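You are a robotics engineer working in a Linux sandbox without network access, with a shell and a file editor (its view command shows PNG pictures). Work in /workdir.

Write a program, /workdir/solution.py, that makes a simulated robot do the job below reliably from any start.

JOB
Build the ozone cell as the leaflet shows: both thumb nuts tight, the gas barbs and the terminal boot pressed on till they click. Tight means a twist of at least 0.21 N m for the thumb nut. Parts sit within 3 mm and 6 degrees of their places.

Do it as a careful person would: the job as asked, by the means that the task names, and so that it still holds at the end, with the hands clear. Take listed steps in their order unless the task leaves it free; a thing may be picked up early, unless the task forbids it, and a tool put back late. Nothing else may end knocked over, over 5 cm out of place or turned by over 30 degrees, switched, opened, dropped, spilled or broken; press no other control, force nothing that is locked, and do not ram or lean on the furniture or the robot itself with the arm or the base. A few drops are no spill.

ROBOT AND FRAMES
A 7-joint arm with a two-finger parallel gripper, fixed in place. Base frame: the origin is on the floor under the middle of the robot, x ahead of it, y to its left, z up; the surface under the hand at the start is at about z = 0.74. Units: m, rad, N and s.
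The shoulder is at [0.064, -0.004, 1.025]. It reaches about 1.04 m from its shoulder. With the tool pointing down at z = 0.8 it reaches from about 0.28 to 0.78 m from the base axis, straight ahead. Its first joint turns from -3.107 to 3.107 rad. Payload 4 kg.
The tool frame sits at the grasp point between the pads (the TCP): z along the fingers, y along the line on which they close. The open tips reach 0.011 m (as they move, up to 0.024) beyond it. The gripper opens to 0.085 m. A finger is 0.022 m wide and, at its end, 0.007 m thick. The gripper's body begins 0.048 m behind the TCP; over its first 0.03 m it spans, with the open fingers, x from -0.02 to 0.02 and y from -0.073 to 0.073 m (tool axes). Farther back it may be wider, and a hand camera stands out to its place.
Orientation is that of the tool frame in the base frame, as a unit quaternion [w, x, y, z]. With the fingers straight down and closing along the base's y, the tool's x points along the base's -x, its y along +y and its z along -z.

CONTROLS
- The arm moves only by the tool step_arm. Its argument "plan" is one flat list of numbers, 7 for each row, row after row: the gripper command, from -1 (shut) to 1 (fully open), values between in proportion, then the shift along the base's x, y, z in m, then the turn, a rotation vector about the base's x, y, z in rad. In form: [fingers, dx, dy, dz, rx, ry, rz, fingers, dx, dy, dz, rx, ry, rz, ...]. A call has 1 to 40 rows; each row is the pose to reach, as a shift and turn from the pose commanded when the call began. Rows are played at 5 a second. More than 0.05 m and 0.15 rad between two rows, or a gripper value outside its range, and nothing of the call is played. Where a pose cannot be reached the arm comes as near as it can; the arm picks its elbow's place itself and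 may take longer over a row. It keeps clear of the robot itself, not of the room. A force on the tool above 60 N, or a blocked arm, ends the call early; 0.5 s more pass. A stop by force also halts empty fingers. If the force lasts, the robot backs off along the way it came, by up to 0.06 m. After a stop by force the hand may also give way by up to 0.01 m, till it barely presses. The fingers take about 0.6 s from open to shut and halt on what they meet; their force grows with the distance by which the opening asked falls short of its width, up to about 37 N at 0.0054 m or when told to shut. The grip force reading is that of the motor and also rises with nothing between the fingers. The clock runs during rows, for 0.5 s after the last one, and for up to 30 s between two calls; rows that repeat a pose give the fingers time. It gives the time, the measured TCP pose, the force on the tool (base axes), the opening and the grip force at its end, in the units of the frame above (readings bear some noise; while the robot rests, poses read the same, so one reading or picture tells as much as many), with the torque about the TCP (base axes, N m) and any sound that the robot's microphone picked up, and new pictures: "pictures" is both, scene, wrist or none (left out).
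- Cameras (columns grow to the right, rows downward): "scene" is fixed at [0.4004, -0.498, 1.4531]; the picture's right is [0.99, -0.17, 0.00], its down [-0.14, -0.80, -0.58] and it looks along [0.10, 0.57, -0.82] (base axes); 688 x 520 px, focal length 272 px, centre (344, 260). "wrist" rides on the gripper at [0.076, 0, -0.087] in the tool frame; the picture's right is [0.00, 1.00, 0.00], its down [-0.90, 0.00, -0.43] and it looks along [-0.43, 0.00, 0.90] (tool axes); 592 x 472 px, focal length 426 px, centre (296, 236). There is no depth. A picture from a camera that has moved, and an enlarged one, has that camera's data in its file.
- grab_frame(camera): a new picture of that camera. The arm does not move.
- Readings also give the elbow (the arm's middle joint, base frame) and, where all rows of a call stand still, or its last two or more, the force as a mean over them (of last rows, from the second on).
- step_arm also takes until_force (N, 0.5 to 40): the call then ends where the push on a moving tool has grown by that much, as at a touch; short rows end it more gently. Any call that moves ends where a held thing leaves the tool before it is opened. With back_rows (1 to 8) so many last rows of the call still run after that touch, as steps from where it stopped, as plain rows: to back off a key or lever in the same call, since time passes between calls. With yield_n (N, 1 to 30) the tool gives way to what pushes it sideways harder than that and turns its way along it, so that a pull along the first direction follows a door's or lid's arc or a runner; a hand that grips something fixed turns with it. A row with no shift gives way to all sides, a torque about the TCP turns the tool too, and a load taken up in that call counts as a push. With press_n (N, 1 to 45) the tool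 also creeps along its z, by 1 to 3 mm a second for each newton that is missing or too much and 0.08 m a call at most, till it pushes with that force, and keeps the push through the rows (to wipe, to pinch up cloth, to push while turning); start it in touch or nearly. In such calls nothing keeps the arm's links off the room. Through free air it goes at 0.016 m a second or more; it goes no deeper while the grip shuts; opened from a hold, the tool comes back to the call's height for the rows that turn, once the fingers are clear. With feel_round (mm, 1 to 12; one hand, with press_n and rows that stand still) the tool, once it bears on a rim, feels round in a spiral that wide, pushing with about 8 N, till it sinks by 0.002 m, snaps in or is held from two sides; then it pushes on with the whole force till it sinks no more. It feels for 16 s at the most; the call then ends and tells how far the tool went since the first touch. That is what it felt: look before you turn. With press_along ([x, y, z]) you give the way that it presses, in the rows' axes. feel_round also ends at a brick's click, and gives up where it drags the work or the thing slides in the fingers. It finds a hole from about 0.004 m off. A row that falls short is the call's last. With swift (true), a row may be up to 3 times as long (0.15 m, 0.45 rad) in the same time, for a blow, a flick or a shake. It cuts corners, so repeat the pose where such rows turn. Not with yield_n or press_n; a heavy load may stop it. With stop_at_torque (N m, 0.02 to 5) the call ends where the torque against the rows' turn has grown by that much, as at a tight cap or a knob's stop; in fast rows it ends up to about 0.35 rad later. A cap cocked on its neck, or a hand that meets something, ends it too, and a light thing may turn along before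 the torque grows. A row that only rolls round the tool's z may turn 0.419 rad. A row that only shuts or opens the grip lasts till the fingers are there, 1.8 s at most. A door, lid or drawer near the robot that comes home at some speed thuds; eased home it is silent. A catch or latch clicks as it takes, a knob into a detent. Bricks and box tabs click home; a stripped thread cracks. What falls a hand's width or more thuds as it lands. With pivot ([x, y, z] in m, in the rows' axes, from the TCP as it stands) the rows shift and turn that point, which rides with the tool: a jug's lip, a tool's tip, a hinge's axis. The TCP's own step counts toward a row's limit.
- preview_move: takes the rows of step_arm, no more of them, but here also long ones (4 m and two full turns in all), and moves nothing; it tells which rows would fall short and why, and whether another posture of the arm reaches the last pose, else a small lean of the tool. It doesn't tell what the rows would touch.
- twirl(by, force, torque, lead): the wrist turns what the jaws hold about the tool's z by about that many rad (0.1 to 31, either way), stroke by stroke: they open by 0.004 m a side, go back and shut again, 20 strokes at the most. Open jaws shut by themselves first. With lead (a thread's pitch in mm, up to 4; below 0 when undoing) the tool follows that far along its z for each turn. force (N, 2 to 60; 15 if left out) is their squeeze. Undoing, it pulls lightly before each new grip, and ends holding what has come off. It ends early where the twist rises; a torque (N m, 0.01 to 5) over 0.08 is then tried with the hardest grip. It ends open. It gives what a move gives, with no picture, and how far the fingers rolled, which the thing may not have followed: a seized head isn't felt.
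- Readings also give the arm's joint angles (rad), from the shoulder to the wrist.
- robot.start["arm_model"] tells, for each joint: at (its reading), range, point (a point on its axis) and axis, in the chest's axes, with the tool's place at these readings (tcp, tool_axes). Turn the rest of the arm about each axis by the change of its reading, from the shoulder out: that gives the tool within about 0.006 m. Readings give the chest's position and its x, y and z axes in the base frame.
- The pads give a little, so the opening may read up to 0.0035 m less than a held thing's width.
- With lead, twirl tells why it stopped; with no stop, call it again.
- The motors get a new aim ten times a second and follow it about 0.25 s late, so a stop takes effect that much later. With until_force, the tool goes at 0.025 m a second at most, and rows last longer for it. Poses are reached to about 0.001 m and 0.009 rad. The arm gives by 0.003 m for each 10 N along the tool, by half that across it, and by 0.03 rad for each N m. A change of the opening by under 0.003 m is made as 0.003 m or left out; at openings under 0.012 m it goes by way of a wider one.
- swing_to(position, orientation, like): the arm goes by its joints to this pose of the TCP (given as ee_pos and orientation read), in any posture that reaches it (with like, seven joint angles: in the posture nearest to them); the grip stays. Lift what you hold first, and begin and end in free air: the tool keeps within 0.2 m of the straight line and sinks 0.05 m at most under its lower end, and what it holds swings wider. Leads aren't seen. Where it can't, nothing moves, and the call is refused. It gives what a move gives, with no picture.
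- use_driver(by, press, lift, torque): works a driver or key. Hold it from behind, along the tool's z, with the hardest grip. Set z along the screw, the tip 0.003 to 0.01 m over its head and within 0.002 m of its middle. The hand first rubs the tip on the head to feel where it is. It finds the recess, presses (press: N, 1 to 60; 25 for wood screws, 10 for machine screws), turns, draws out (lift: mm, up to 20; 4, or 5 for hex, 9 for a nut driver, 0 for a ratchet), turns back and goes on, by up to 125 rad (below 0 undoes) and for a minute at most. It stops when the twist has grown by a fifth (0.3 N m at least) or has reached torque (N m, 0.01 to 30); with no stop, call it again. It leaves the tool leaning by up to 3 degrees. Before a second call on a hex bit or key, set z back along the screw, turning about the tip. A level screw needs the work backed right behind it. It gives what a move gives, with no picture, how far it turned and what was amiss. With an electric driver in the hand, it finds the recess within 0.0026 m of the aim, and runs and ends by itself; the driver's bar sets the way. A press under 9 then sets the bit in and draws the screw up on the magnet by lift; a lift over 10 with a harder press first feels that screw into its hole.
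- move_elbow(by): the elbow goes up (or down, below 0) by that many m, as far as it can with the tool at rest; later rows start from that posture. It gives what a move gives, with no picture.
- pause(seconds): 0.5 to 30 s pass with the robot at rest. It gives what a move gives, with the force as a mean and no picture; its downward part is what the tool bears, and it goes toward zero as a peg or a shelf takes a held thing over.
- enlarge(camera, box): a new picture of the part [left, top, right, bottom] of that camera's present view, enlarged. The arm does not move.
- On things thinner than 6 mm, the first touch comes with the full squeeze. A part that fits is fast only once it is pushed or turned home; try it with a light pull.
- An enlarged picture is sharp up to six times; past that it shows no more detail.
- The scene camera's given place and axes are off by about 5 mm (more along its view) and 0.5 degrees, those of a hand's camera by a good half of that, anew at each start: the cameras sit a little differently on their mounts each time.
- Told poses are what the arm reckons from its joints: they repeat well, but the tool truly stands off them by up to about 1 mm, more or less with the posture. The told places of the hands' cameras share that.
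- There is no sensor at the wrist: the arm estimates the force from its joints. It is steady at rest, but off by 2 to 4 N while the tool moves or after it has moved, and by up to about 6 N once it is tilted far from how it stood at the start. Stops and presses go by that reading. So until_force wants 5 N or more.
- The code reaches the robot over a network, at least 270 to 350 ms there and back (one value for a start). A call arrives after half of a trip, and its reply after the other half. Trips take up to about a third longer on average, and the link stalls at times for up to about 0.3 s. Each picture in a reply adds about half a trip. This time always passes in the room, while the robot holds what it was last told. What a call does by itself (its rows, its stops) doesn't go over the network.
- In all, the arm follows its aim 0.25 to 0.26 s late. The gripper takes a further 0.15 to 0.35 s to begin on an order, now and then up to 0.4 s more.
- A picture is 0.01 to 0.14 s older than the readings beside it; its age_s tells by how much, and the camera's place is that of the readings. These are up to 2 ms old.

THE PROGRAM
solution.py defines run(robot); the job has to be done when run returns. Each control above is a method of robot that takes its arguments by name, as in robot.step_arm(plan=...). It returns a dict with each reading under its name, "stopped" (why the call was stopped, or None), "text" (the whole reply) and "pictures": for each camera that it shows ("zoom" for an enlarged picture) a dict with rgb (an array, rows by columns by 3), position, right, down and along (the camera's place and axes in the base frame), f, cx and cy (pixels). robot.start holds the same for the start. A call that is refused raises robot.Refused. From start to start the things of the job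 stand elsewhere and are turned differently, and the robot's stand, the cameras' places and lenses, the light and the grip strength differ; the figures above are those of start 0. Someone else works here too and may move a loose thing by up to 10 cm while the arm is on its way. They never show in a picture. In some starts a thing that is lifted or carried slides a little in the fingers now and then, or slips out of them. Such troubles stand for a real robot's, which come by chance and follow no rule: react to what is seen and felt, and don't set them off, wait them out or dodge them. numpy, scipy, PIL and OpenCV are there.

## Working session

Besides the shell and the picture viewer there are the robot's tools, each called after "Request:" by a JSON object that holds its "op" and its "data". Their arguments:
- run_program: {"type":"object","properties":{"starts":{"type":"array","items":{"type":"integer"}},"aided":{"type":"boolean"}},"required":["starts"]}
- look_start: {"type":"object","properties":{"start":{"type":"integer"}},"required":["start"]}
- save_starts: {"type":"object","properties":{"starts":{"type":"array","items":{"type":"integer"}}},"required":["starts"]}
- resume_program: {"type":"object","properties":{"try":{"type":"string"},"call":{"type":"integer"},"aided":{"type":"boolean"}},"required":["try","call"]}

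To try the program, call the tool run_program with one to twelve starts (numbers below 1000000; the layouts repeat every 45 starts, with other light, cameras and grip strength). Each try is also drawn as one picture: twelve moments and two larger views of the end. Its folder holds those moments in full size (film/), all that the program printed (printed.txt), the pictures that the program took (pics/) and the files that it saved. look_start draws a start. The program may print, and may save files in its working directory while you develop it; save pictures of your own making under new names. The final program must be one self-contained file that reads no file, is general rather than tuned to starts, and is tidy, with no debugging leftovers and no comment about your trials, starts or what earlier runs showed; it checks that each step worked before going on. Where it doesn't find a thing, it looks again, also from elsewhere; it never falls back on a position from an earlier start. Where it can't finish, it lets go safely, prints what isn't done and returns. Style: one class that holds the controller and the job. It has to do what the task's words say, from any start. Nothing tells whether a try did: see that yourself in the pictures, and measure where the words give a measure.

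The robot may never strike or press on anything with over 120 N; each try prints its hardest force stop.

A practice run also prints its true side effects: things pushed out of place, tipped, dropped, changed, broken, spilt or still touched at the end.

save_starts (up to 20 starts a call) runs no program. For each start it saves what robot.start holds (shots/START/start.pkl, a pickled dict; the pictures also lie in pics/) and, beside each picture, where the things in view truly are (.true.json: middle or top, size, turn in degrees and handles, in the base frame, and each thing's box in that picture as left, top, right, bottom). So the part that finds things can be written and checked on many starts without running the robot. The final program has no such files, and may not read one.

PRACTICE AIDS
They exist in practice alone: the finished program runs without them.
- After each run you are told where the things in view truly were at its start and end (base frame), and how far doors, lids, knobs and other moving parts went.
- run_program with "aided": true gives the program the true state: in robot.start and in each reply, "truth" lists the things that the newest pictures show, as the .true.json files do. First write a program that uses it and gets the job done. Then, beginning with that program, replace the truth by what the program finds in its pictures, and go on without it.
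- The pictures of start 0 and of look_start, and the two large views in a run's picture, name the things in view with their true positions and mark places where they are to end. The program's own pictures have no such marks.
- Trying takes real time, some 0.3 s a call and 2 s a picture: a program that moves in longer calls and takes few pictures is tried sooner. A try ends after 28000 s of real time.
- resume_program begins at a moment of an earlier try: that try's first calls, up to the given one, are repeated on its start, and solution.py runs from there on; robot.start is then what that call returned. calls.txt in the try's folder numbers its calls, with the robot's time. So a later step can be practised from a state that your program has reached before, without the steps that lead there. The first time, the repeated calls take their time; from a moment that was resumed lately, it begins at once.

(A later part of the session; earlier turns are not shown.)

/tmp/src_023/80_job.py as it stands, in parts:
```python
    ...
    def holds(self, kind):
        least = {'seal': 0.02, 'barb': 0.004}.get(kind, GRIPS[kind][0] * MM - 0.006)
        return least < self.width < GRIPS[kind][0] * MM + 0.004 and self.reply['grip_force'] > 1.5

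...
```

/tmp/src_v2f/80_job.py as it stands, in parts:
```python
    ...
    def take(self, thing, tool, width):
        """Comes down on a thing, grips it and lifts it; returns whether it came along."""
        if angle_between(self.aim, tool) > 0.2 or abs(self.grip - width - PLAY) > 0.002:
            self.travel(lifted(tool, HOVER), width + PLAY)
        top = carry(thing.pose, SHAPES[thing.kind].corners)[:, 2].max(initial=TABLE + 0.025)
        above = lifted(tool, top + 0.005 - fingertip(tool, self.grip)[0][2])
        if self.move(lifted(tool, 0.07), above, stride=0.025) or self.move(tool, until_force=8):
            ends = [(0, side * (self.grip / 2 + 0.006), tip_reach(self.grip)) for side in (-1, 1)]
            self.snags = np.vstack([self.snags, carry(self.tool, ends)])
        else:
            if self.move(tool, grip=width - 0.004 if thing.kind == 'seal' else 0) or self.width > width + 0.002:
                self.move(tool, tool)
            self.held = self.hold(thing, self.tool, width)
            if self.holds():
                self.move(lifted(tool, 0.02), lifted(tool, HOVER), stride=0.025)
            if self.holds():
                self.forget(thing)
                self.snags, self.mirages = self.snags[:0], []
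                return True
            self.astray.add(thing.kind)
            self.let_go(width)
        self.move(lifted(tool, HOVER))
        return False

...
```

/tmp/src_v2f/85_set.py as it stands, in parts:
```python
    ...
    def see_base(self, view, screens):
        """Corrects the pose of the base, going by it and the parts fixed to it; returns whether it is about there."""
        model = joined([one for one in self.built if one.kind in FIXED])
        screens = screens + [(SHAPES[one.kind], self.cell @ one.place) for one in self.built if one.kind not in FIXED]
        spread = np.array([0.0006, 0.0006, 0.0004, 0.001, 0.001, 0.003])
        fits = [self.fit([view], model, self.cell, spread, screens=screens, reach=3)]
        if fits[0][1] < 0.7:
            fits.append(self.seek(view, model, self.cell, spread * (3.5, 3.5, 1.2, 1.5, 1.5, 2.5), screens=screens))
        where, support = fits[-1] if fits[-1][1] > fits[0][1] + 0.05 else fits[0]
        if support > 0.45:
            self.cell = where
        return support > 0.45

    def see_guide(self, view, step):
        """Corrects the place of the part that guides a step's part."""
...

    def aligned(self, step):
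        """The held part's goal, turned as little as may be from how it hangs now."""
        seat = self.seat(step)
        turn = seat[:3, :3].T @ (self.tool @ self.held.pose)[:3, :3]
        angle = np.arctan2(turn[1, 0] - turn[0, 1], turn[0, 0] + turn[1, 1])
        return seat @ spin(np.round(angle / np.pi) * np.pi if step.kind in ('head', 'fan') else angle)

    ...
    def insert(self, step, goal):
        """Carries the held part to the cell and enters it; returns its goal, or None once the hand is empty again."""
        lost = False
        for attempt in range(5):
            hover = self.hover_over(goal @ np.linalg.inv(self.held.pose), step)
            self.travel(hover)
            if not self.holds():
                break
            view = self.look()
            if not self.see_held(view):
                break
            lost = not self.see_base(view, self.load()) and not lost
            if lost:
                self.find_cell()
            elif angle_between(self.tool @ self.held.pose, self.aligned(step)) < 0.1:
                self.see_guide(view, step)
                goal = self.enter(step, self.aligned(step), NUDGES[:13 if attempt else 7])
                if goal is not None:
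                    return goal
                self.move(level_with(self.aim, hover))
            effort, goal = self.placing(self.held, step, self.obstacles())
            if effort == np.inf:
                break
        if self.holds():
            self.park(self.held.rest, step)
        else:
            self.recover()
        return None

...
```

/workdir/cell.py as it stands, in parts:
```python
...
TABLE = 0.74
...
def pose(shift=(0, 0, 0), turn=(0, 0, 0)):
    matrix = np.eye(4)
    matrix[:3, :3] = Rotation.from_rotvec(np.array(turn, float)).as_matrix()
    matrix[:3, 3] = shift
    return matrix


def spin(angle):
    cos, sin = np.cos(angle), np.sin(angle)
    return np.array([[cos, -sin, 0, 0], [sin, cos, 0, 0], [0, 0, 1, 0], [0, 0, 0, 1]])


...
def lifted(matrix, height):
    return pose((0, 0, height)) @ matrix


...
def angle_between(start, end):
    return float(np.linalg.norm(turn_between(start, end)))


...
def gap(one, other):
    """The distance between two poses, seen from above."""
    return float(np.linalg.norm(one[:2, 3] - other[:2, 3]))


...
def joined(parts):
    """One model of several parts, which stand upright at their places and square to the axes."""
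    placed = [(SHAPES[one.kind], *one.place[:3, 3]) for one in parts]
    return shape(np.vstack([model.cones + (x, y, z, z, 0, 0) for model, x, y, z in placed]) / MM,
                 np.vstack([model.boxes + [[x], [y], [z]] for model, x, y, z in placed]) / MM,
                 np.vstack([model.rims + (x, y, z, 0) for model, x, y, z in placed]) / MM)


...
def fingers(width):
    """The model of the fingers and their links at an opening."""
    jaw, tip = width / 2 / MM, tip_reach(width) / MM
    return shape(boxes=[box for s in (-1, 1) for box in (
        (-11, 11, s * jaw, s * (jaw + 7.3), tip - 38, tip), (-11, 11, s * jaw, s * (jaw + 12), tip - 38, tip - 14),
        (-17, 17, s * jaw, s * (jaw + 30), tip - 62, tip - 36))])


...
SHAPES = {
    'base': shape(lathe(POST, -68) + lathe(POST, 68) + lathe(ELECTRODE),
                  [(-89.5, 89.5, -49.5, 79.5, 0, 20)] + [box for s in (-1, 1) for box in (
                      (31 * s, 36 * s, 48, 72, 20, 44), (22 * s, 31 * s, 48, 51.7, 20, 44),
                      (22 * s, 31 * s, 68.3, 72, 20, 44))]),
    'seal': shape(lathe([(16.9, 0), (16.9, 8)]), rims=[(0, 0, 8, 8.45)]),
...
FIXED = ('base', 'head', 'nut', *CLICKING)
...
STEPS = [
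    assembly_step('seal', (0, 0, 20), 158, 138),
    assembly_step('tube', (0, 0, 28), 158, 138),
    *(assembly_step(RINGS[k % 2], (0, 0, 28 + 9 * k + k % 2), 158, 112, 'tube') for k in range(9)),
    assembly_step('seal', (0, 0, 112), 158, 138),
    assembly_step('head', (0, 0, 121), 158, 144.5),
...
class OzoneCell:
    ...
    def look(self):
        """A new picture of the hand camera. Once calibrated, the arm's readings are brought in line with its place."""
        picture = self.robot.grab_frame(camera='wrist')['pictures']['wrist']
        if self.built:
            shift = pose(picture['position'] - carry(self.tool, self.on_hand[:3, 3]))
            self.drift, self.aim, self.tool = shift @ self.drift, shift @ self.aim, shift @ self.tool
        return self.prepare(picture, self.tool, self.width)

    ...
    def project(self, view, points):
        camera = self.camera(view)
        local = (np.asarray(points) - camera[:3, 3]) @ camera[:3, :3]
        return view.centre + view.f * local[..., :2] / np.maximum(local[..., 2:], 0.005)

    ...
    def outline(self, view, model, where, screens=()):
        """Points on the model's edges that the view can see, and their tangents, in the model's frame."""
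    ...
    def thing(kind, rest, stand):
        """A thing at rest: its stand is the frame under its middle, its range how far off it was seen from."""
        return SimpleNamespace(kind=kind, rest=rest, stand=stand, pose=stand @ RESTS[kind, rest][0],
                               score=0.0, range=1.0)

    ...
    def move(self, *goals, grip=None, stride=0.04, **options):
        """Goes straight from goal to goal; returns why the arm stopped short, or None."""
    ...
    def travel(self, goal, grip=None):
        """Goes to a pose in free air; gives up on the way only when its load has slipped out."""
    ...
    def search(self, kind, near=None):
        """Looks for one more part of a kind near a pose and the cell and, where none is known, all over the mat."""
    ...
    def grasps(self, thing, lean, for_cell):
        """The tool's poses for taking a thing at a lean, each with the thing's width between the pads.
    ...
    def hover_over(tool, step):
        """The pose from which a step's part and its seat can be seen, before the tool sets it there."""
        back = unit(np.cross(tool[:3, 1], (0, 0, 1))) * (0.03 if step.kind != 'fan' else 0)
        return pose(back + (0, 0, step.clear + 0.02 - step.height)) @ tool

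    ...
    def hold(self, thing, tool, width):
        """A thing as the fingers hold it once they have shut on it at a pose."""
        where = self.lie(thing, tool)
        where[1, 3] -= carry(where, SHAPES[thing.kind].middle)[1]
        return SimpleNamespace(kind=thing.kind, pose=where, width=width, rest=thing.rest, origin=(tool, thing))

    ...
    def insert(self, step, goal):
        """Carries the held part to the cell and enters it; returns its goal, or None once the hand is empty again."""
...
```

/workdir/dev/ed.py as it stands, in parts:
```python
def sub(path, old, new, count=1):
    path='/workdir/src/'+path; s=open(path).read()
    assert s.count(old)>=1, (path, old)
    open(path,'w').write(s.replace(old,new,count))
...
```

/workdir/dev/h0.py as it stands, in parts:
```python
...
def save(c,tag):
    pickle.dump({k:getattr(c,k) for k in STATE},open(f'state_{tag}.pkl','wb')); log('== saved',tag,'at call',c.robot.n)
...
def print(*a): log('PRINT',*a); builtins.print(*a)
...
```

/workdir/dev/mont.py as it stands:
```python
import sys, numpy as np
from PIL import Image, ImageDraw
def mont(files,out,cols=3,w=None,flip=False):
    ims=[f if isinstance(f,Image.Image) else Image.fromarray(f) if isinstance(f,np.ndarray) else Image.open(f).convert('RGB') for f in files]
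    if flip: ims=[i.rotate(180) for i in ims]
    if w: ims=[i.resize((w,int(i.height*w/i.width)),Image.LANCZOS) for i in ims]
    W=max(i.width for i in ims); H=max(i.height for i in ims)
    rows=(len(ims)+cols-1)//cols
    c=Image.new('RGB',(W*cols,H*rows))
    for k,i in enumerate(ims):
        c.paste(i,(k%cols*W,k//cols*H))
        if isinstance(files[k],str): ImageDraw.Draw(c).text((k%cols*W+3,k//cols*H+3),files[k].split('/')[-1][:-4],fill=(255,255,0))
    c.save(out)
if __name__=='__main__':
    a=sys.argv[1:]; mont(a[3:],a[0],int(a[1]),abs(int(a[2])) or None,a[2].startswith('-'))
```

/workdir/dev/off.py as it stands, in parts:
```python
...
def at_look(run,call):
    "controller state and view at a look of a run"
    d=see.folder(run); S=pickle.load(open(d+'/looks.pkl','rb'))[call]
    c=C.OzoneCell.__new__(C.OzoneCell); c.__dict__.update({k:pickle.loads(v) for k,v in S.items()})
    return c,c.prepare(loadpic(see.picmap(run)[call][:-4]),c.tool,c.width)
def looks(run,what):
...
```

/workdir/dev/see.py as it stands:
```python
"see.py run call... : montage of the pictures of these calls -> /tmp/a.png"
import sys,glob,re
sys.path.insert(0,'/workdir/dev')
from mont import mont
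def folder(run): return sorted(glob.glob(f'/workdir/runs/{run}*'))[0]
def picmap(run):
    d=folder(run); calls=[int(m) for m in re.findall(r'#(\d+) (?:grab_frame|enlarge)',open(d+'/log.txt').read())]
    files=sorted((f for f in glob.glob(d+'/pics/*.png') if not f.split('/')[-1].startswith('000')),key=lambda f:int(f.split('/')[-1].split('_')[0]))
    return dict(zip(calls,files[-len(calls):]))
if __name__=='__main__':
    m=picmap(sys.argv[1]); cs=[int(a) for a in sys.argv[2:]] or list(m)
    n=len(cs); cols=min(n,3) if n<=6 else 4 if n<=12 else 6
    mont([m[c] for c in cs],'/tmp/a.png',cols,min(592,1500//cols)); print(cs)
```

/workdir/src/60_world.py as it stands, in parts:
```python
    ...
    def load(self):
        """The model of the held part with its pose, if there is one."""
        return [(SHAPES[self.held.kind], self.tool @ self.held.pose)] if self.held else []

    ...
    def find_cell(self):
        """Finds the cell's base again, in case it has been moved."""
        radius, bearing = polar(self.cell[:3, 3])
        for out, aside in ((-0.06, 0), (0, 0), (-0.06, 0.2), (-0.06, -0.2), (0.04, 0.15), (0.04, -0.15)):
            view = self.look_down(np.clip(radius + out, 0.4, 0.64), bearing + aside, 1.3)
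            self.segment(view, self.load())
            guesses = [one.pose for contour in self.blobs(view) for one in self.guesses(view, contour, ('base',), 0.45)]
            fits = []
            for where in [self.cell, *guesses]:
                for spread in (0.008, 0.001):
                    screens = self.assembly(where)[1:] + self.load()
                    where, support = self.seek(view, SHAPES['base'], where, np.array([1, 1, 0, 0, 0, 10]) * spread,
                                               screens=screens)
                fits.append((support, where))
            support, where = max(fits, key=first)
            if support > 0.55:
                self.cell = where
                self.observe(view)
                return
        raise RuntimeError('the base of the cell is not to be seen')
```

```bash
cd /workdir && for r in 033_start24:11 033_start23:0 033_start30:11 033_start20:11; do echo "#### $r"; sed -n "/==== step ${r#*:} /,/see_held/p" runs/${r%:*}/log.txt | grep -v "seek\|fit \[" | cut -c1-200 | head -42; done
```

```text
#### 033_start24:11
==== step 11 seal
== saved step11 at call 242
plan (seal/u[665. 477.]s1.72 seal) -> plan(1.13 rest=None lean=20) 0.2s
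   #243 step_arm 1r  t 485.8 [669.6 -24.8 941.9] F [-1.  0.  0.] w 0.0425 0.0   
   #244 swing_to   t 489.5 [664.5 476.3 867.6] F [ 0. -0. -1.] w 0.0425 0.1   
   #245 grab_frame
observe  -> (seal/u[666. 478.]s1.84) 0.0s
confirm (seal/u[665. 477.]s1.72) -> seal/u[666. 478.]s1.84 0.1s
plan (seal/u[666. 478.]s1.84 seal) -> plan(1.10 rest=None lean=20) 0.2s
   #246 step_arm 4r  t 492.0 [664.5 477.7 794.5] F [ 1.  0. -1.] w 0.0425 0.1   
   #247 step_arm 1r {'until_force': 8} t 493.9 [664.7 477.1 767.4] F [ 0. -0. -1.] w 0.0425 0.1   
   #248 step_arm 1r  t 495.5 [664.9 477.2 767.9] F [ 0. -0. -1.] w 0.0308 8.7   
   #249 step_arm 5r  t 496.9 [664.1 477.2 817.6] F [ 2. -0. -0.] w 0.0304 0.0 stopped in row 3: the held thing left the tool; the commanded pose is now the measured one  
   #250 step_arm 1r  t 499.1 [663.5 478.1 817.5] F [ 0. -0. -0.] w 0.0425 0.2   
   #251 step_arm 2r  t 500.3 [663.6 478.  867. ] F [ 0. -0. -1.] w 0.0425 0.0   
take (seal/u[666. 478.]s1.84 T[664.4 476.7 767.1] 0.034) -> False 0.0s
plan (seal/u[666. 478.]s1.84 seal) -> plan(1.10 rest=None lean=20) 0.2s
   #252 step_arm 1r  t 501.6 [663.7 478.2 866.6] F [ 0. -0. -2.] w 0.0425 0.0   
   #253 grab_frame
observe  -> (seal/u[666. 476.]s1.85) 0.1s
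confirm (seal/u[666. 478.]s1.84) -> seal/u[666. 476.]s1.85 0.1s
plan (seal/u[666. 476.]s1.85 seal) -> plan(1.10 rest=None lean=20) 0.2s
   #254 step_arm 4r  t 504.1 [665.2 476.1 794.1] F [-1. -1. -1.] w 0.0425 0.0   
   #255 step_arm 1r {'until_force': 8} t 506.2 [664.3 475.7 766.5] F [ 1. -1.  0.] w 0.0425 0.2   
   #256 step_arm 1r  t 508.4 [664.5 475.8 767.1] F [ 1. -1.  0.] w 0.0311 5.8   
   #257 step_arm 5r  t 510.2 [664.4 475.9 866.5] F [0. 0. 0.] w 0.0311 5.9   
take (seal/u[666. 476.]s1.85 T[665.  475.  767.1] 0.034) -> True 0.0s
   #258 swing_to   t 512.5 [716.7 164.7 923.8] F [ 0. -3.  0.] w 0.0292 0.1 the held thing left the tool; the commanded pose is now the measured one {'heard': 'thud'} (array([0.24, 0.73, 0.  , 1.25, 0
   #259 step_arm 1r  t 513.9 [714.9 173.1 922. ] F [ 0. -0. -2.] w 0.0425 0.1   
   #260 step_arm 1r  t 515.8 [714.9 173.1 921.9] F [ 0. -0. -2.] w 0.0851 0.0   
   #261 swing_to   t 517.5 [ 683.1  165.5 1088.4] F [-1.  0. -1.] w 0.0851 0.0   
   #262 grab_frame
observe  -> (seal/u[757. 181.]s1.92 nut/u[551.  50.]s1.64 boot/l[ 707. -143.]s1.44) 0.2s
search (seal T[714.9 172.4 922.1]) -> None 0.3s
recover () -> None 0.3s
insert (seal T[694.6  -5.  852.2]) -> None 0.3s
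plan (seal/u[757. 181.]s1.92 seal) -> plan(0.57 rest=None lean=10) 0.3s
   #263 step_arm 1r  t 520.5 [ 684.1  165.  1088.6] F [-1.  0. -1.] w 0.0419 0.1   
   #264 swing_to   t 522.8 [753.6 181.7 864.8] F [-1. -0. -1.] w 0.0419 0.1   
   #265 grab_frame
observe  -> (seal/u[757. 181.]s1.77) 0.1s
confirm (seal/u[757. 181.]s1.92) -> seal/u[757. 181.]s1.77 0.1s
#### 033_start23:0
==== step 0 seal
== saved step0 at call 22
plan (seal/u[ 433. -189.]s1.83 seal) -> plan(0.31 rest=None lean=0) 0.5s
   #23 step_arm 1r  t 63.7 [638.  -69.7 980.9] F [-0.  2. -1.] w 0.0425 0.0   
   #24 swing_to   t 66.8 [ 432.8 -188.9  864.6] F [1. 1. 0.] w 0.0425 0.1   
   #25 grab_frame
observe  -> (seal/u[ 432. -188.]s1.85) 0.4s
confirm (seal/u[ 433. -189.]s1.83) -> seal/u[ 432. -188.]s1.85 0.4s
plan (seal/u[ 432. -188.]s1.85 seal) -> plan(0.28 rest=None lean=0) 0.5s
   #26 step_arm 4r  t 69.9 [ 431.1 -188.2  791.2] F [ 4.  3. -0.] w 0.0425 0.0   
   #27 step_arm 1r {'until_force': 8} t 71.8 [ 432.  -188.3  764.2] F [ 2.  2. -1.] w 0.0425 0.1   
   #28 step_arm 1r  t 73.0 [ 431.5 -188.   763.8] F [1. 2. 1.] w 0.0303 12.1   
   #29 step_arm 5r  t 74.2 [ 431.  -187.9  799.7] F [ 3.  3. -1.] w 0.0303 0.1 stopped in row 2: the held thing left the tool; the commanded pose is now the measured one  
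   #30 step_arm 1r  t 75.7 [ 431.1 -188.   799.9] F [ 3.  3. -1.] w 0.0425 0.1   
   #31 step_arm 2r  t 77.0 [ 432.1 -187.8  864.6] F [ 0.  0. -1.] w 0.0425 0.0   
take (seal/u[ 432. -188.]s1.85 T[ 432.1 -188.4  764.6] 0.034) -> False 0.0s
plan (seal/u[ 432. -188.]s1.85 seal) -> plan(0.28 rest=None lean=0) 0.5s
   #32 step_arm 1r  t 78.5 [ 431.9 -187.5  863.9] F [ 0.  0. -1.] w 0.0425 0.0   
   #33 grab_frame
observe  -> (seal/u[ 431. -188.]s1.84) 0.4s
confirm (seal/u[ 432. -188.]s1.85) -> seal/u[ 431. -188.]s1.84 0.4s
plan (seal/u[ 431. -188.]s1.84 seal) -> plan(0.28 rest=None lean=0) 0.5s
   #34 step_arm 4r  t 81.5 [ 431.2 -187.1  791.9] F [ 0.  4. -1.] w 0.0425 0.1   
   #35 step_arm 1r {'until_force': 8} t 83.5 [ 431.9 -187.9  764.3] F [-0.  3. -1.] w 0.0425 0.1   
   #36 step_arm 1r  t 85.1 [ 431.9 -187.9  764.4] F [-1.  3. -1.] w 0.0309 5.5   
   #37 step_arm 5r  t 87.1 [ 431.6 -187.5  864.8] F [1. 3. 2.] w 0.0313 5.5   
take (seal/u[ 431. -188.]s1.84 T[ 431.5 -188.5  764.6] 0.034) -> True 0.0s
   #38 swing_to   t 95.8 [609.  -64.9 942.5] F [1. 1. 0.] w 0.0313 6.2   
   #39 grab_frame
see_held (view) -> True 0.1s
#### 033_start30:11
==== step 11 seal
== saved step11 at call 242
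plan (seal/u[381. 298.]s1.68 seal) -> plan(0.25 rest=None lean=0) 0.4s
   #243 step_arm 1r  t 446.4 [575.4 -16.9 942.5] F [-0.  1.  1.] w 0.042 0.0   
   #244 swing_to   t 449.0 [379.4 298.4 864.3] F [-0.  1.  0.] w 0.042 0.1   
   #245 grab_frame
observe  -> (seal/u[381. 298.]s1.82) 0.1s
confirm (seal/u[381. 298.]s1.68) -> seal/u[381. 298.]s1.82 0.2s
plan (seal/u[381. 298.]s1.82 seal) -> plan(0.17 rest=None lean=0) 0.2s
   #246 step_arm 4r  t 451.4 [380.4 299.1 791.3] F [-1.  1.  1.] w 0.042 0.1   
   #247 step_arm 1r {'until_force': 8} t 453.2 [380.8 299.2 763.8] F [-1.  0.  0.] w 0.042 0.1   
   #248 step_arm 1r  t 454.6 [380.6 299.2 764.6] F [-1.  0.  0.] w 0.0288 33.1   
   #249 step_arm 5r  t 455.5 [380.1 298.8 784.9] F [ 0.  1. -0.] w 0.0303 0.0 stopped in row 2: the held thing left the tool; the commanded pose is now the measured one  
   #250 step_arm 1r  t 456.9 [380.1 298.8 784.9] F [ 1.  1. -0.] w 0.0423 0.0   
   #251 step_arm 2r  t 458.2 [380.1 299.5 865.2] F [-1.  0. -0.] w 0.0423 0.1   
take (seal/u[381. 298.]s1.82 T[380.6 298.4 764.6] 0.034) -> False 0.0s
plan (seal/u[381. 298.]s1.82 seal) -> plan(0.17 rest=None lean=0) 0.2s
   #252 step_arm 1r  t 459.4 [380.  299.3 864.7] F [-1.  0. -0.] w 0.0423 0.0   
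   #253 grab_frame
observe  -> (seal/u[381. 298.]s1.84) 0.1s
confirm (seal/u[381. 298.]s1.82) -> seal/u[381. 298.]s1.84 0.2s
plan (seal/u[381. 298.]s1.84 seal) -> plan(0.17 rest=None lean=0) 0.2s
   #254 step_arm 4r  t 461.9 [379.6 298.9 791.9] F [-0. -0. -1.] w 0.0423 0.0   
   #255 step_arm 1r {'until_force': 8} t 463.8 [380.1 299.2 764.2] F [-1.  0. -1.] w 0.0423 0.0   
   #256 step_arm 1r  t 465.4 [380.1 299.3 765.8] F [-2.  1.  0.] w 0.0312 6.9   
   #257 step_arm 5r  t 467.2 [380.2 299.1 865.2] F [-1.  2. -1.] w 0.0312 6.7   
take (seal/u[381. 298.]s1.84 T[380.7 298.2 764.7] 0.034) -> True 0.0s
   #258 swing_to   t 471.7 [565.1 -37.8 943.4] F [-1.  1. -1.] w 0.0312 6.6   
   #259 grab_frame
see_held (view) -> True 0.1s
#### 033_start20:11
==== step 11 seal
== saved step11 at call 230
plan (seal/u[749. 231.]s1.73 seal) -> plan(0.72 rest=None lean=10) 0.3s
   #231 step_arm 1r  t 455.6 [524.   79.  943.4] F [-1.  0. -0.] w 0.0424 0.1   
   #232 swing_to   t 460.1 [748.5 229.3 865.7] F [-1.  0.  1.] w 0.0424 0.0   
   #233 grab_frame
observe  -> (seal/u[750. 232.]s1.79) 0.1s
confirm (seal/u[749. 231.]s1.73) -> seal/u[750. 232.]s1.79 0.1s
plan (seal/u[750. 232.]s1.79 seal) -> plan(0.63 rest=None lean=10) 0.2s
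   #234 step_arm 4r  t 462.6 [750.2 231.2 793.2] F [-0.  0.  1.] w 0.0424 0.0   
   #235 step_arm 1r {'until_force': 8} t 464.6 [749.5 230.4 765.1] F [-1.  2.  0.] w 0.0424 0.0   
   #236 step_arm 1r  t 466.1 [750.  230.5 766. ] F [-1.  2.  1.] w 0.0324 4.5   
   #237 step_arm 5r  t 467.9 [749.7 230.6 865.5] F [-2.  1. -2.] w 0.0324 4.0   
take (seal/u[750. 232.]s1.79 T[748.7 230.3 766.3] 0.034) -> True 0.0s
   #238 swing_to   t 472.7 [494.2 106.4 944.4] F [-2.  1.  0.] w 0.0308 0.2   
   #239 step_arm 1r  t 474.1 [494.2 106.4 944.3] F [-2.  0. -0.] w 0.042 0.0   
   #240 step_arm 1r  t 475.7 [494.2 106.3 944.3] F [-2.  0. -0.] w 0.0852 0.1   
   #241 swing_to   t 477.8 [ 462.9   98.7 1088.1] F [-2.  0. -1.] w 0.0852 0.1   
   #242 grab_frame
observe  -> (nut/u[561. -49.]s1.64 nut/u[355. -52.]s1.64 seal/l[462.  89.]s1.40 barb/l[403.  12.]s1.39) 0.4s
search (seal T[493.  105.8 944.8]) -> None 0.5s
recover () -> None 0.5s
insert (seal T[524.7 113.2 852.2]) -> None 0.5s
plan (seal/l[462.  89.]s1.40 seal) -> plan(10.59 rest=lying lean=10) 0.7s
   #243 step_arm 1r  t 481.2 [ 463.2   98.8 1087.7] F [-2.  1. -1.] w 0.0424 0.1   
   #244 swing_to   t 490.1 [450.5  89.6 868.4] F [-1.  0. -1.] w 0.0424 0.0   
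   #245 grab_frame
observe  -> (barb/l[403.  12.]s1.55 nut/u[560. -50.]s1.51) 0.6s
confirm (seal/l[462.  89.]s1.40) -> seal/l[459.  88.]s1.44 0.8s
plan (seal/l[459.  88.]s1.44 seal) -> plan(3.06 rest=upright lean=3) 0.1s
   #246 step_arm 3r  t 493.0 [456.2  89.2 801. ] F [-3. -0.  0.] w 0.0424 0.1   
   #247 step_arm 1r {'until_force': 8} t 494.9 [455.7  89.2 775.7] F [-1. -0.  1.] w 0.0424 0.2   
   #248 step_arm 1r  t 496.6 [455.6  89.2 775.8] F [-1. -0.  1.] w 0.0312 5.1   
   #249 step_arm 5r  t 498.4 [456.   89.5 876.7] F [-2. -0. -2.] w 0.0312 4.7   
take (seal/l[459.  88.]s1.44 T[455.   89.2 776.4] 0.034) -> True 0.0s
plan (seal/u[427. 309.]s0.00 seal) -> plan(0.28 rest=None lean=0) 0.4s
   #250 step_arm 2r  t 500.3 [456.3  89.2 906.5] F [-1.  1. -1.] w 0.0312 5.0   
   #251 swing_to   t 505.6 [477.8 384.7 885.5] F [-2. -0.  0.] w 0.0312 4.9   
   #252 swing_to   t 510.1 [416.4 310.7 906.2] F [-3. -0. -1.] w 0.0312 5.4   
   #253 step_arm 3r  t 511.6 [416.  310.6 862.2] F [-3. -0. -1.] w 0.0312 5.4   
   #254 step_arm 4r  t 513.3 [416.4 310.6 773.9] F [-3. -2. -1.] w 0.0312 4.9   
   #255 step_arm 1r {'until_force': 6} t 514.6 [416.6 309.9 763.7] F [-3. -1.  4.] w 0.0312 5.1   
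```

```bash
cd /workdir && cat > dev/slips.py <<'E'
"natural slips by kind; seal grip readings"
import glob,re,collections,sys
n=collections.Counter(); s=collections.Counter(); seal=[]
for d in sorted(sum((glob.glob(f'/workdir/runs/{r}_*') for r in sys.argv[1:]),[])):
    L=open(d+'/log.txt').readlines(); per=[]
    for i,l in enumerate(L):
        if l.startswith('take ('):
            kind=l[6:].split('/')[0]; ok='-> True' in l
            j=i
            while j>0 and not L[j].startswith('plan'): j-=1
            seg=L[j:i]; lift=any('left the tool' in x for x in seg)
            if not ok and not lift: continue
            g=[re.search(r' w (\S+) (\S+)',x).groups() for x in seg if ' w ' in x]
            g=[x for x in g if float(x[1])>1.5]
            k=i+1
            while k<len(L) and not L[k].startswith(('see_held','recover','park')): k+=1
            tr=ok and k<len(L) and L[k].startswith('recover')
            n[kind]+=1; s[kind]+=lift or tr
            if lift or tr: per.append(kind+('^' if lift else '>'))
            if kind=='seal' and g: seal.append((float(g[0][1]),float(g[0][0]),'LIFT' if lift else 'TRANSIT' if tr else ''))
    print(d.split('/')[-1],per)
print({k:f'{s[k]}/{n[k]}' for k in n})
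print(' '.join(f'{f}/{w*1000:.1f}{o}' for f,w,o in sorted(seal)))
E
python3 dev/slips.py 025 026 033
```

```text
025_start0 ['seal^', 'seal^', 'seal^', 'seal^']
025_start1 []
025_start12 ['seal^']
025_start15 []
025_start3 []
025_start4 []
025_start5 []
025_start8 ['head^']
026_start10 []
026_start12 ['seal^', 'disc>', 'seal^', 'head^']
026_start2 ['disc^', 'nut>', 'nut>']
026_start4 []
026_start5 ['seal^']
026_start6 []
026_start7 ['seal^']
026_start9 []
033_start20 ['seal>']
033_start21 []
033_start22 []
033_start23 ['seal^']
033_start24 ['seal^', 'seal>', 'seal^']
033_start25 []
033_start26 []
033_start27 []
033_start28 []
033_start29 ['disc>', 'head>']
033_start30 ['seal^']
033_start31 ['spacer>']
{'seal': '15/61', 'tube': '0/24', 'disc': '3/123', 'spacer': '1/97', 'head': '3/27', 'nut': '2/47', 'boot': '0/26', 'barb': '0/54', 'fan': '0/22'}
2.8/29.6LIFT 3.9/31.3 4.0/31.0LIFT 4.0/31.1 4.1/32.0 4.2/32.3 4.3/31.2 4.3/31.6 4.5/31.1 4.5/31.6LIFT 4.5/32.4TRANSIT 4.6/31.1LIFT 4.6/31.7 4.7/31.4 4.8/31.7 5.0/31.7 5.0/32.0 5.1/31.2 5.2/31.1 5.3/31.6 5.4/31.6 5.4/32.0 5.4/32.4 5.5/30.9 5.6/32.0 5.6/32.4 5.7/31.3 5.7/31.7 5.7/32.0 5.8/31.1TRANSIT 5.8/31.7 5.9/30.9 5.9/31.6 5.9/31.7 6.0/31.6LIFT 6.1/31.7 6.1/31.7 6.1/32.0 6.2/31.6 6.2/31.7 6.2/31.7 6.2/32.4 6.2/32.8LIFT 6.3/31.6 6.4/31.3 6.4/31.6 6.4/32.0 6.5/32.0 6.9/31.2 6.9/32.4LIFT 7.0/32.0 7.2/31.7LIFT 7.3/31.5 7.5/32.0LIFT 8.7/30.8LIFT 8.8/31.6 10.7/30.8 11.7/30.4 12.1/30.3LIFT 14.2/30.8LIFT 33.1/28.8LIFT
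```

```bash
cd /workdir && for d in runs/033_* runs/026_*; do awk -v n=${d#runs/} '/grab_frame/{c=$1} /fit \[.seal.\]/{f=$NF; getline; if ($0~/seek/) print n,c,f,$0}' $d/log.txt; done | sed 's/  */ /g; s/seek \[.seal.\] d//' | cut -c1-100 | head -50; python3 - <<'E'
import sys; sys.path.insert(0,'/workdir/dev')
from off import *
ims=[]
for run in ('033_start22','033_start23','033_start28','033_start24'):
    for kind,call in looks(run,'see_held'):
        if kind=='seal':
            c,v=at_look(run,call); p=c.project(v,(c.tool@c.held.pose)[:3,3]).astype(int)
            ims.append(cv2.resize(v.rgb[p[1]-75:p[1]+55,p[0]-90:p[0]+90],None,fx=2,fy=2,interpolation=cv2.INTER_CUBIC))
Image.fromarray(np.vstack([np.hstack(ims[:4]),np.hstack(ims[4:8])])).save('/tmp/a.png')
E
```

```text
033_start20 #31 0.61  [-1.16 0.03 0.95 0.16 -2.02 -0.05] 0.71
033_start20 #268 0.58  [-1.32 0.36 1.66 0.14 -2.16 0.04] 0.73
033_start21 #33 0.61  [ 1.15 0.02 -1.65 0. 0.08 -0. ] 0.65
033_start21 #252 0.7  [-0.81 0.53 1.16 -0.08 -1.2 -0.07] 0.79
033_start22 #40 0.44  [-0.14 -0.4 1.37 -0.03 -1.29 0.07] 0.69
033_start22 #263 0.6  [ 0.25 -0. -0.43 -0.11 0.21 0.23] 0.61
033_start23 #39 0.68  [-0.14 -0.23 -0.47 0.11 0.19 0.13] 0.67
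033_start23 #260 0.41  [ 0.98 0.01 -0.42 -0.06 2.79 -0.01] 0.66
033_start24 #33 0.63  [-1.19 0.15 1.82 0.02 -1.48 0. ] 0.73
033_start24 #281 0.79  [-0.01 -0.2 0.69 -0.5 -0.96 -0.01] 0.83
033_start25 #31 0.69  [-0.59 -0.09 -0.4 -0.06 -0.23 -0.02] 0.73
033_start25 #254 0.66  [ 0.68 -0.14 -1.17 -0.04 0.59 -0.01] 0.68
033_start27 #35 0.57  [ 2.29 0.1 -3.26 -0.15 1.88 0.52] 0.67
033_start27 #255 0.73  [-0.78 0.08 0.16 -0.16 -1.03 0.15] 0.8
033_start28 #31 0.66  [-0.95 0.04 1.26 0.15 -1.16 -0.1 ] 0.79
033_start28 #246 0.55  [-2.15 0.07 1.98 0.18 -1.71 0.02] 0.81
033_start29 #31 0.66  [-0.31 0.1 0.63 0.03 -1. -0.17] 0.7
033_start29 #306 0.62  [-0.99 0.24 1.53 -0.05 -1.53 -0.01] 0.77
033_start30 #33 0.68  [ 0.56 0.26 -0.4 -0.01 0.04 -0. ] 0.69
033_start30 #259 0.66  [-0.13 0.41 -0.61 -0.14 2.53 0.33] 0.68
033_start31 #31 0.64  [ 0.65 0.39 -0.6 0.27 0.27 0.05] 0.67
033_start31 #293 0.65  [ 0.92 0.32 -0.95 -0.03 0.71 -0.01] 0.68
026_start10 #31 0.7  [-0.62 0.17 0.7 -0.02 -0.37 0. ] 0.74
026_start10 #249 0.72  [-1.23 0.15 0.76 -0.02 -1.04 0. ] 0.8
026_start12 #34 0.72  [-0.78 -0. 0.62 0.03 -1.18 -0.01] 0.78
026_start12 #263 0.66  [-0.73 0.31 1.5 0.09 -1. 0.15] 0.78
026_start2 #33 0.54  [ 1.23 -0.14 -1.52 0.05 -0.76 0.16] 0.61
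026_start2 #248 0.68  [-0.71 0.14 1.03 -0.05 -1.49 -0.27] 0.74
026_start4 #31 0.65  [ 1.17 0.23 -0.78 -0.23 0.53 0.1 ] 0.71
026_start4 #241 0.67  [-1.34 -0.04 0.32 -0.19 -0.81 0.15] 0.78
026_start5 #31 0.72  [-1.17 0.31 1.29 -0.03 -1.23 -0.01] 0.82
026_start5 #270 0.69  [-0.23 0.43 0.3 0.23 -0.6 -0.57] 0.72
026_start6 #31 0.78  [-0.68 0.15 0.38 -0.01 -0.57 -0.01] 0.81
026_start6 #260 0.75  [-0.71 0.62 0.55 0.18 -1.23 0.07] 0.8
026_start7 #32 0.58  [ 1.04 -0.17 -1.52 -0.04 -0.18 -0. ] 0.63
026_start7 #270 0.81  [-0.46 -0.17 0.76 -0.03 -1.79 0.12] 0.88
026_start9 #33 0.64  [-1.03 0.08 0.68 -0.15 -0.64 -0.12] 0.72
026_start9 #261 0.7  [-0.91 0.02 0.81 0.02 -0.89 -0.01] 0.75
```

View /tmp/a.png

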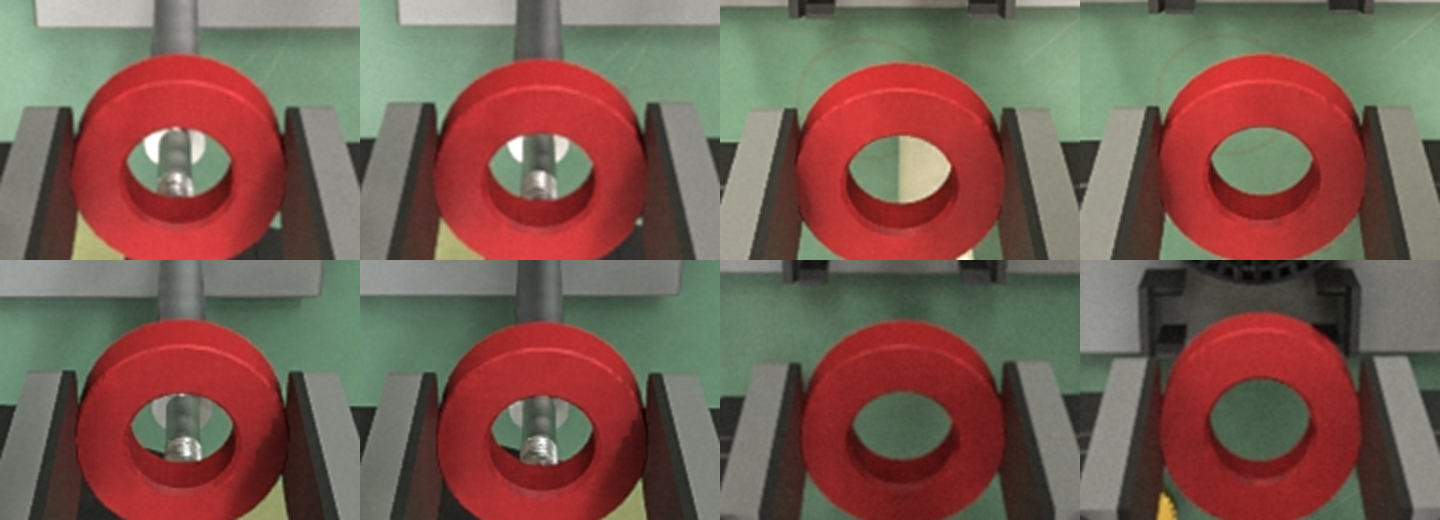

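```bash
cd /workdir && python3 - <<'E'
import glob,re
rows=[]
for d in sorted(sum((glob.glob(f'/workdir/runs/{r}_*') for r in ('025','026','027','028','032','033')),[])):
    L=open(d+'/log.txt').readlines()
    for i,l in enumerate(L):
        if l.startswith('take (seal/u'):
            j=i
            while j>0 and not L[j].startswith('plan'): j-=1
            seg=[x for x in L[j:i] if ' w ' in x]
            k=[n for n,x in enumerate(seg) if 'until_force' in x]
            if not k or k[0]+2>=len(seg): continue
            k=k[0]
            f=lambda x:(float(re.search(r' t (\S+)',x)[1]),*map(float,re.search(r' w (\S+) (\S+)',x).groups()),float(re.search(r' t \S+ \[ *\S+ +\S+ +(\S+?) *\]',x)[1]))
            a,b,c=map(f,seg[k:k+3])
            rows.append((round(b[0]-a[0],1),b[2],round(b[1]*1000,1),round(c[1]*1000,1),c[2],'LIFT@%.0f'%(c[3]-b[3]) if 'left the tool' in seg[k+2] else '',d.split('/')[-1]))
print(len(rows))
for r in sorted(rows):
    if r[5] or r[0]<1.5: print(*r)
import collections
print(sorted(collections.Counter((r[0],bool(r[5])) for r in rows).items()))
E
```

```text
122
1.2 4.1 32.0 32.0 3.8  026_start9
1.2 4.5 31.1 31.7 5.6  033_start24
1.2 5.6 31.7 31.7 5.4  028_start16
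1.2 5.9 30.9 30.9 6.4  033_start23
1.2 5.9 32.0 32.0 6.7  027_start11
1.2 6.4 31.3 31.3 7.2  025_start12
1.2 12.1 30.3 30.3 0.1 LIFT@36 033_start23
1.3 4.1 31.6 31.6 5.0  032_start60
1.3 4.8 31.7 31.7 4.4  033_start22
1.3 5.1 31.7 31.7 5.2  032_start59
1.3 5.4 31.6 31.6 6.6  032_start53
1.3 5.5 31.6 31.6 6.0  028_start46
1.3 5.5 32.4 32.4 5.9  032_start63
1.3 8.8 31.6 31.6 7.2  025_start8
1.4 4.0 31.1 31.1 4.0  028_start52
1.4 4.2 32.3 32.0 4.4  026_start9
1.4 4.3 31.2 31.2 4.1  033_start27
1.4 4.3 31.6 31.6 4.6  026_start2
1.4 4.4 31.6 31.6 4.4  027_start13
1.4 4.6 31.1 30.1 0.0 LIFT@100 033_start24
1.4 4.7 31.6 31.6 4.9  028_start13
1.4 5.0 31.7 31.7 5.2  033_start24
1.4 5.2 31.1 31.1 4.8  033_start21
1.4 5.2 31.7 31.7 6.1  032_start48
1.4 5.2 32.0 32.0 4.9  028_start17
1.4 5.2 32.0 32.0 5.5  028_start17
1.4 5.3 31.6 31.6 5.3  026_start6
1.4 5.3 32.5 32.5 4.9  028_start17
1.4 5.4 32.0 31.7 5.1  032_start48
1.4 5.4 32.0 32.0 6.0  033_start20
1.4 5.5 31.9 31.9 5.4  032_start59
1.4 5.6 31.4 31.4 5.5  032_start48
1.4 5.7 31.7 31.7 5.1  027_start16
1.4 5.7 32.3 32.3 6.3  027_start13
1.4 5.8 31.6 31.6 6.8  028_start19
1.4 5.8 31.9 31.9 5.2  032_start50
1.4 5.8 32.6 32.6 5.5  032_start97
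1.4 5.9 31.6 31.2 5.5  026_start4
1.4 5.9 31.6 31.6 6.2  027_start46
1.4 5.9 31.7 31.7 5.2  033_start28
1.4 6.0 31.6 31.6 6.0  032_start53
1.4 6.1 31.7 31.7 5.8  033_start28
1.4 6.2 31.6 31.6 5.7  025_start3
1.4 6.2 31.7 31.7 5.9  025_start5
1.4 6.2 31.7 31.7 6.6  026_start5
1.4 6.3 31.6 31.6 6.5  025_start4
1.4 6.5 32.0 32.0 5.7  025_start1
1.4 6.5 32.3 32.3 6.7  028_start13
1.4 6.9 32.0 32.0 7.3  027_start11
1.4 7.0 32.0 32.0 7.2  033_start29
1.4 7.3 31.5 31.5 7.6  033_start30
1.4 8.5 31.6 31.6 8.7  027_start11
1.4 14.2 30.8 30.4 0.0 LIFT@37 025_start0
1.4 33.1 28.8 30.3 0.0 LIFT@20 033_start30
1.5 14.3 30.8 30.1 0.1 LIFT@25 028_start16
1.6 5.0 31.8 30.1 0.0 LIFT@74 027_start18
1.6 8.7 30.8 30.4 0.0 LIFT@50 033_start24
2.7 2.8 29.6 29.6 0.0 LIFT@100 025_start0
[((1.2, False), 6), ((1.2, True), 1), ((1.3, False), 7), ((1.4, False), 37), ((1.4, True), 3), ((1.5, False), 36), ((1.5, True), 1), ((1.6, False), 7), ((1.6, True), 2), ((1.7, False), 7), ((2.0, False), 1), ((2.2, False), 5), ((2.3, False), 4), ((2.4, False), 2), ((2.5, False), 2), ((2.7, True), 1)]
```

```bash
cd /workdir && cat > /tmp/v.py <<'E'
import sys; sys.path.insert(0,'/workdir/dev')
from off import *
c,v=at_look('033_start21',292)
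step=STEPS[12]; model=joined([one for one in c.built if one.kind in FIXED])
others=[(SHAPES[one.kind], c.cell @ one.place) for one in c.built if one.kind not in FIXED]
for lean in (0,0.17,0.35,0.52,0.7,-0.17,-0.35):
    th=c.thing('head','upright',pose((0.5,0,TABLE)))
    tool,w=next(c.grasps(th,lean,True)); held=c.hold(th,tool,w)
    out=[]
    for side in (0,0.03,0.05,0.07,0.09):
      for turn in (0,np.pi):
        hover=c.hover_over(c.cell@step.place@spin(turn)@np.linalg.inv(held.pose),step)@pose((0,side,0))
        v.told=hover@c.on_hand; v.screens=[(fingers(w),hover)]
        out.append(len(c.outline(v,model,c.cell,others+[(SHAPES['head'],hover@held.pose)]+v.screens)[0]))
    print(lean,out)
E
python3 /tmp/v.py; for d in runs/0{25,26,27,28,32,33}_*; do sed -n '/==== step 12/,/==== step 13/p' $d/log.txt | grep -E "^plan|^see_base|fit \[\]" | sed 's/.*lean=\([0-9]*\).*/L\1/; s/.*fit \[\].* //; s/see_base.*-> \(.\).*/\1/' | tr '\n' ' ' | cut -c1-60; echo; done | grep -v '^$' | grep -v "^L0 L0" 
```

```text
0 [286, 286, 528, 53, 677, 255, 740, 371, 627, 383]
0.17 [340, 340, 659, 91, 818, 299, 921, 463, 902, 501]
0.35 [379, 375, 748, 153, 944, 412, 884, 454, 824, 507]
0.52 [259, 255, 743, 166, 951, 412, 895, 445, 798, 454]
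0.7 [212, 209, 511, 169, 750, 408, 731, 438, 718, 455]
-0.17 [194, 194, 365, 22, 572, 273, 666, 411, 550, 438]
-0.35 [11, 10, 165, 1, 442, 320, 433, 390, 375, 360]
L20 L20 
L10 L10 L0 L0 
L30 L30 0.0 F 
L10 L10 0.69 T 0.72 T 
```

```bash
cd /workdir && cat > /tmp/e.py <<'E'
import sys; sys.path.insert(0,'/workdir/dev')
from ed import *
sub('80_job.py','''            if self.move(tool, grip=width - 0.004 if thing.kind == 'seal' else 0) or self.width > width + 0.002:
                self.move(tool, tool)
''','''            self.move(tool, grip=width - 0.004 if thing.kind == 'seal' else 0)
            self.move(tool, tool)
''')
sub('85_set.py','''        spread = np.array([0.0006, 0.0006, 0.0004, 0.001, 0.001, 0.003])
''','''        if len(self.outline(view, model, self.cell, screens + view.screens)[0]) < 80:
            return False
        spread = np.array([0.0006, 0.0006, 0.0004, 0.001, 0.001, 0.003])
''')
sub('85_set.py','''    def aligned(self, step):''','''    def see_seat(self, view, step):
        """Corrects the place of a step's seat, from one side if the held part hides it; returns whether it is there."""
        hover, seen = self.aim, self.see_base(view, self.load())
        if not seen:
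            self.travel(max((lifted(hover, 0.02) @ pose((0, side, 0)) for side in (-0.06, 0.06)), key=self.slack))
            view = self.look()
            seen = self.see_base(view, self.load())
        if seen:
            self.see_guide(view, step)
        if gap(self.aim, hover) > 0.01:
            self.travel(hover)
        return seen

    def aligned(self, step):''')
sub('85_set.py','''            lost = not self.see_base(view, self.load()) and not lost
            if lost:
                self.find_cell()
            elif angle_between(self.tool @ self.held.pose, self.aligned(step)) < 0.1:
                self.see_guide(view, step)
''','''            lost = not self.see_seat(view, step) and not lost
            if lost:
                self.find_cell()
            elif self.holds() and angle_between(self.tool @ self.held.pose, self.aligned(step)) < 0.1:
''')
sub('60_world.py','''        for out, aside in ((-0.06, 0), (0, 0), (-0.06, 0.2), (-0.06, -0.2), (0.04, 0.15), (0.04, -0.15)):
''','''        for out, aside in ((-0.06, 0), (-0.06, 0.2), (0, 0.42), (0.04, 0), (-0.06, -0.2), (0, -0.42)):
''')
E
python3 /tmp/e.py && ./build.sh && cat > /tmp/v.py <<'E'
import sys; sys.path.insert(0,'/workdir/dev')
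from off import *
import collections
res=collections.defaultdict(list)
for run in ['033_start%d'%k for k in (20,22,23,24,25,27,28,29,30,31)]:
    for kind,call in looks(run,'see_held'):
        c,v=at_look(run,call)
        if not c.held: continue
        model=joined([one for one in c.built if one.kind in FIXED])
        others=[(SHAPES[one.kind], c.cell @ one.place) for one in c.built if one.kind not in FIXED]
        res[kind].append(len(c.outline(v,model,c.cell,others+c.load()+v.screens)[0]))
for k,v in res.items(): print(k,sorted(v)[:8])
E
python3 /tmp/v.py; cat dev/t3.py | head -30
```

```text
seal [848, 860, 901, 904, 904, 908, 912, 914]
tube [761, 959, 962, 978, 981, 1044, 1067, 1226]
disc [527, 569, 735, 739, 806, 880, 887, 887]
spacer [846, 947, 948, 954, 962, 975, 997, 1025]
head [204, 214, 222, 275, 285, 288, 289, 292]
nut [548, 548, 621, 834, 893, 907, 910, 915]
boot [201, 226, 244, 246, 246, 258, 261, 583]
barb [255, 329, 347, 351, 358, 371, 381, 442]
fan [993, 1034, 1046, 1061, 1070, 1090, 1091, 1117]
def run(robot):
    c=restore(robot,'/workdir/runs/028_start46/state_step0.pkl')
    for n in ('clutter','inland'):
        if getattr(c,n).shape[0]==80: setattr(c,n,np.pad(getattr(c,n),((10,0),(0,0))))
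    trace('rake')
    def job():
        for k in range(2):
            h=c.known('head')[0]
            ends=carry(h.stand,[(s*0.06,0,0) for s in(-1,1)]); r,b=min(map(polar,ends)) if k==0 else polar(h.stand[:3,3])
            hand=hand_pose((0,0,0),b,0.35)
            P=[pose(around(r+d,b,TABLE+0.004)-fingertip(hand,0)[0])@hand for d in(-0.05,0.035 if k==0 else 0.03)]
            c.travel(lifted(P[0],HOVER),0); c.move(lifted(P[0],0.03)); c.move(*P,until_force=10); c.move(lifted(c.aim,HOVER)); c.forget(h)
            c.observe(c.look_down(0.68,b,1.2)); h=c.known('head')[0]
            log('HEAD',polar(h.stand[:3,3]),np.degrees(wrapped(2*(np.arctan2(*h.stand[1::-1,0])-polar(h.stand[:3,3])[1]))/2))
        c.fetch(STEPS[12]); c.withdraw()
    guarded(c,job)
```

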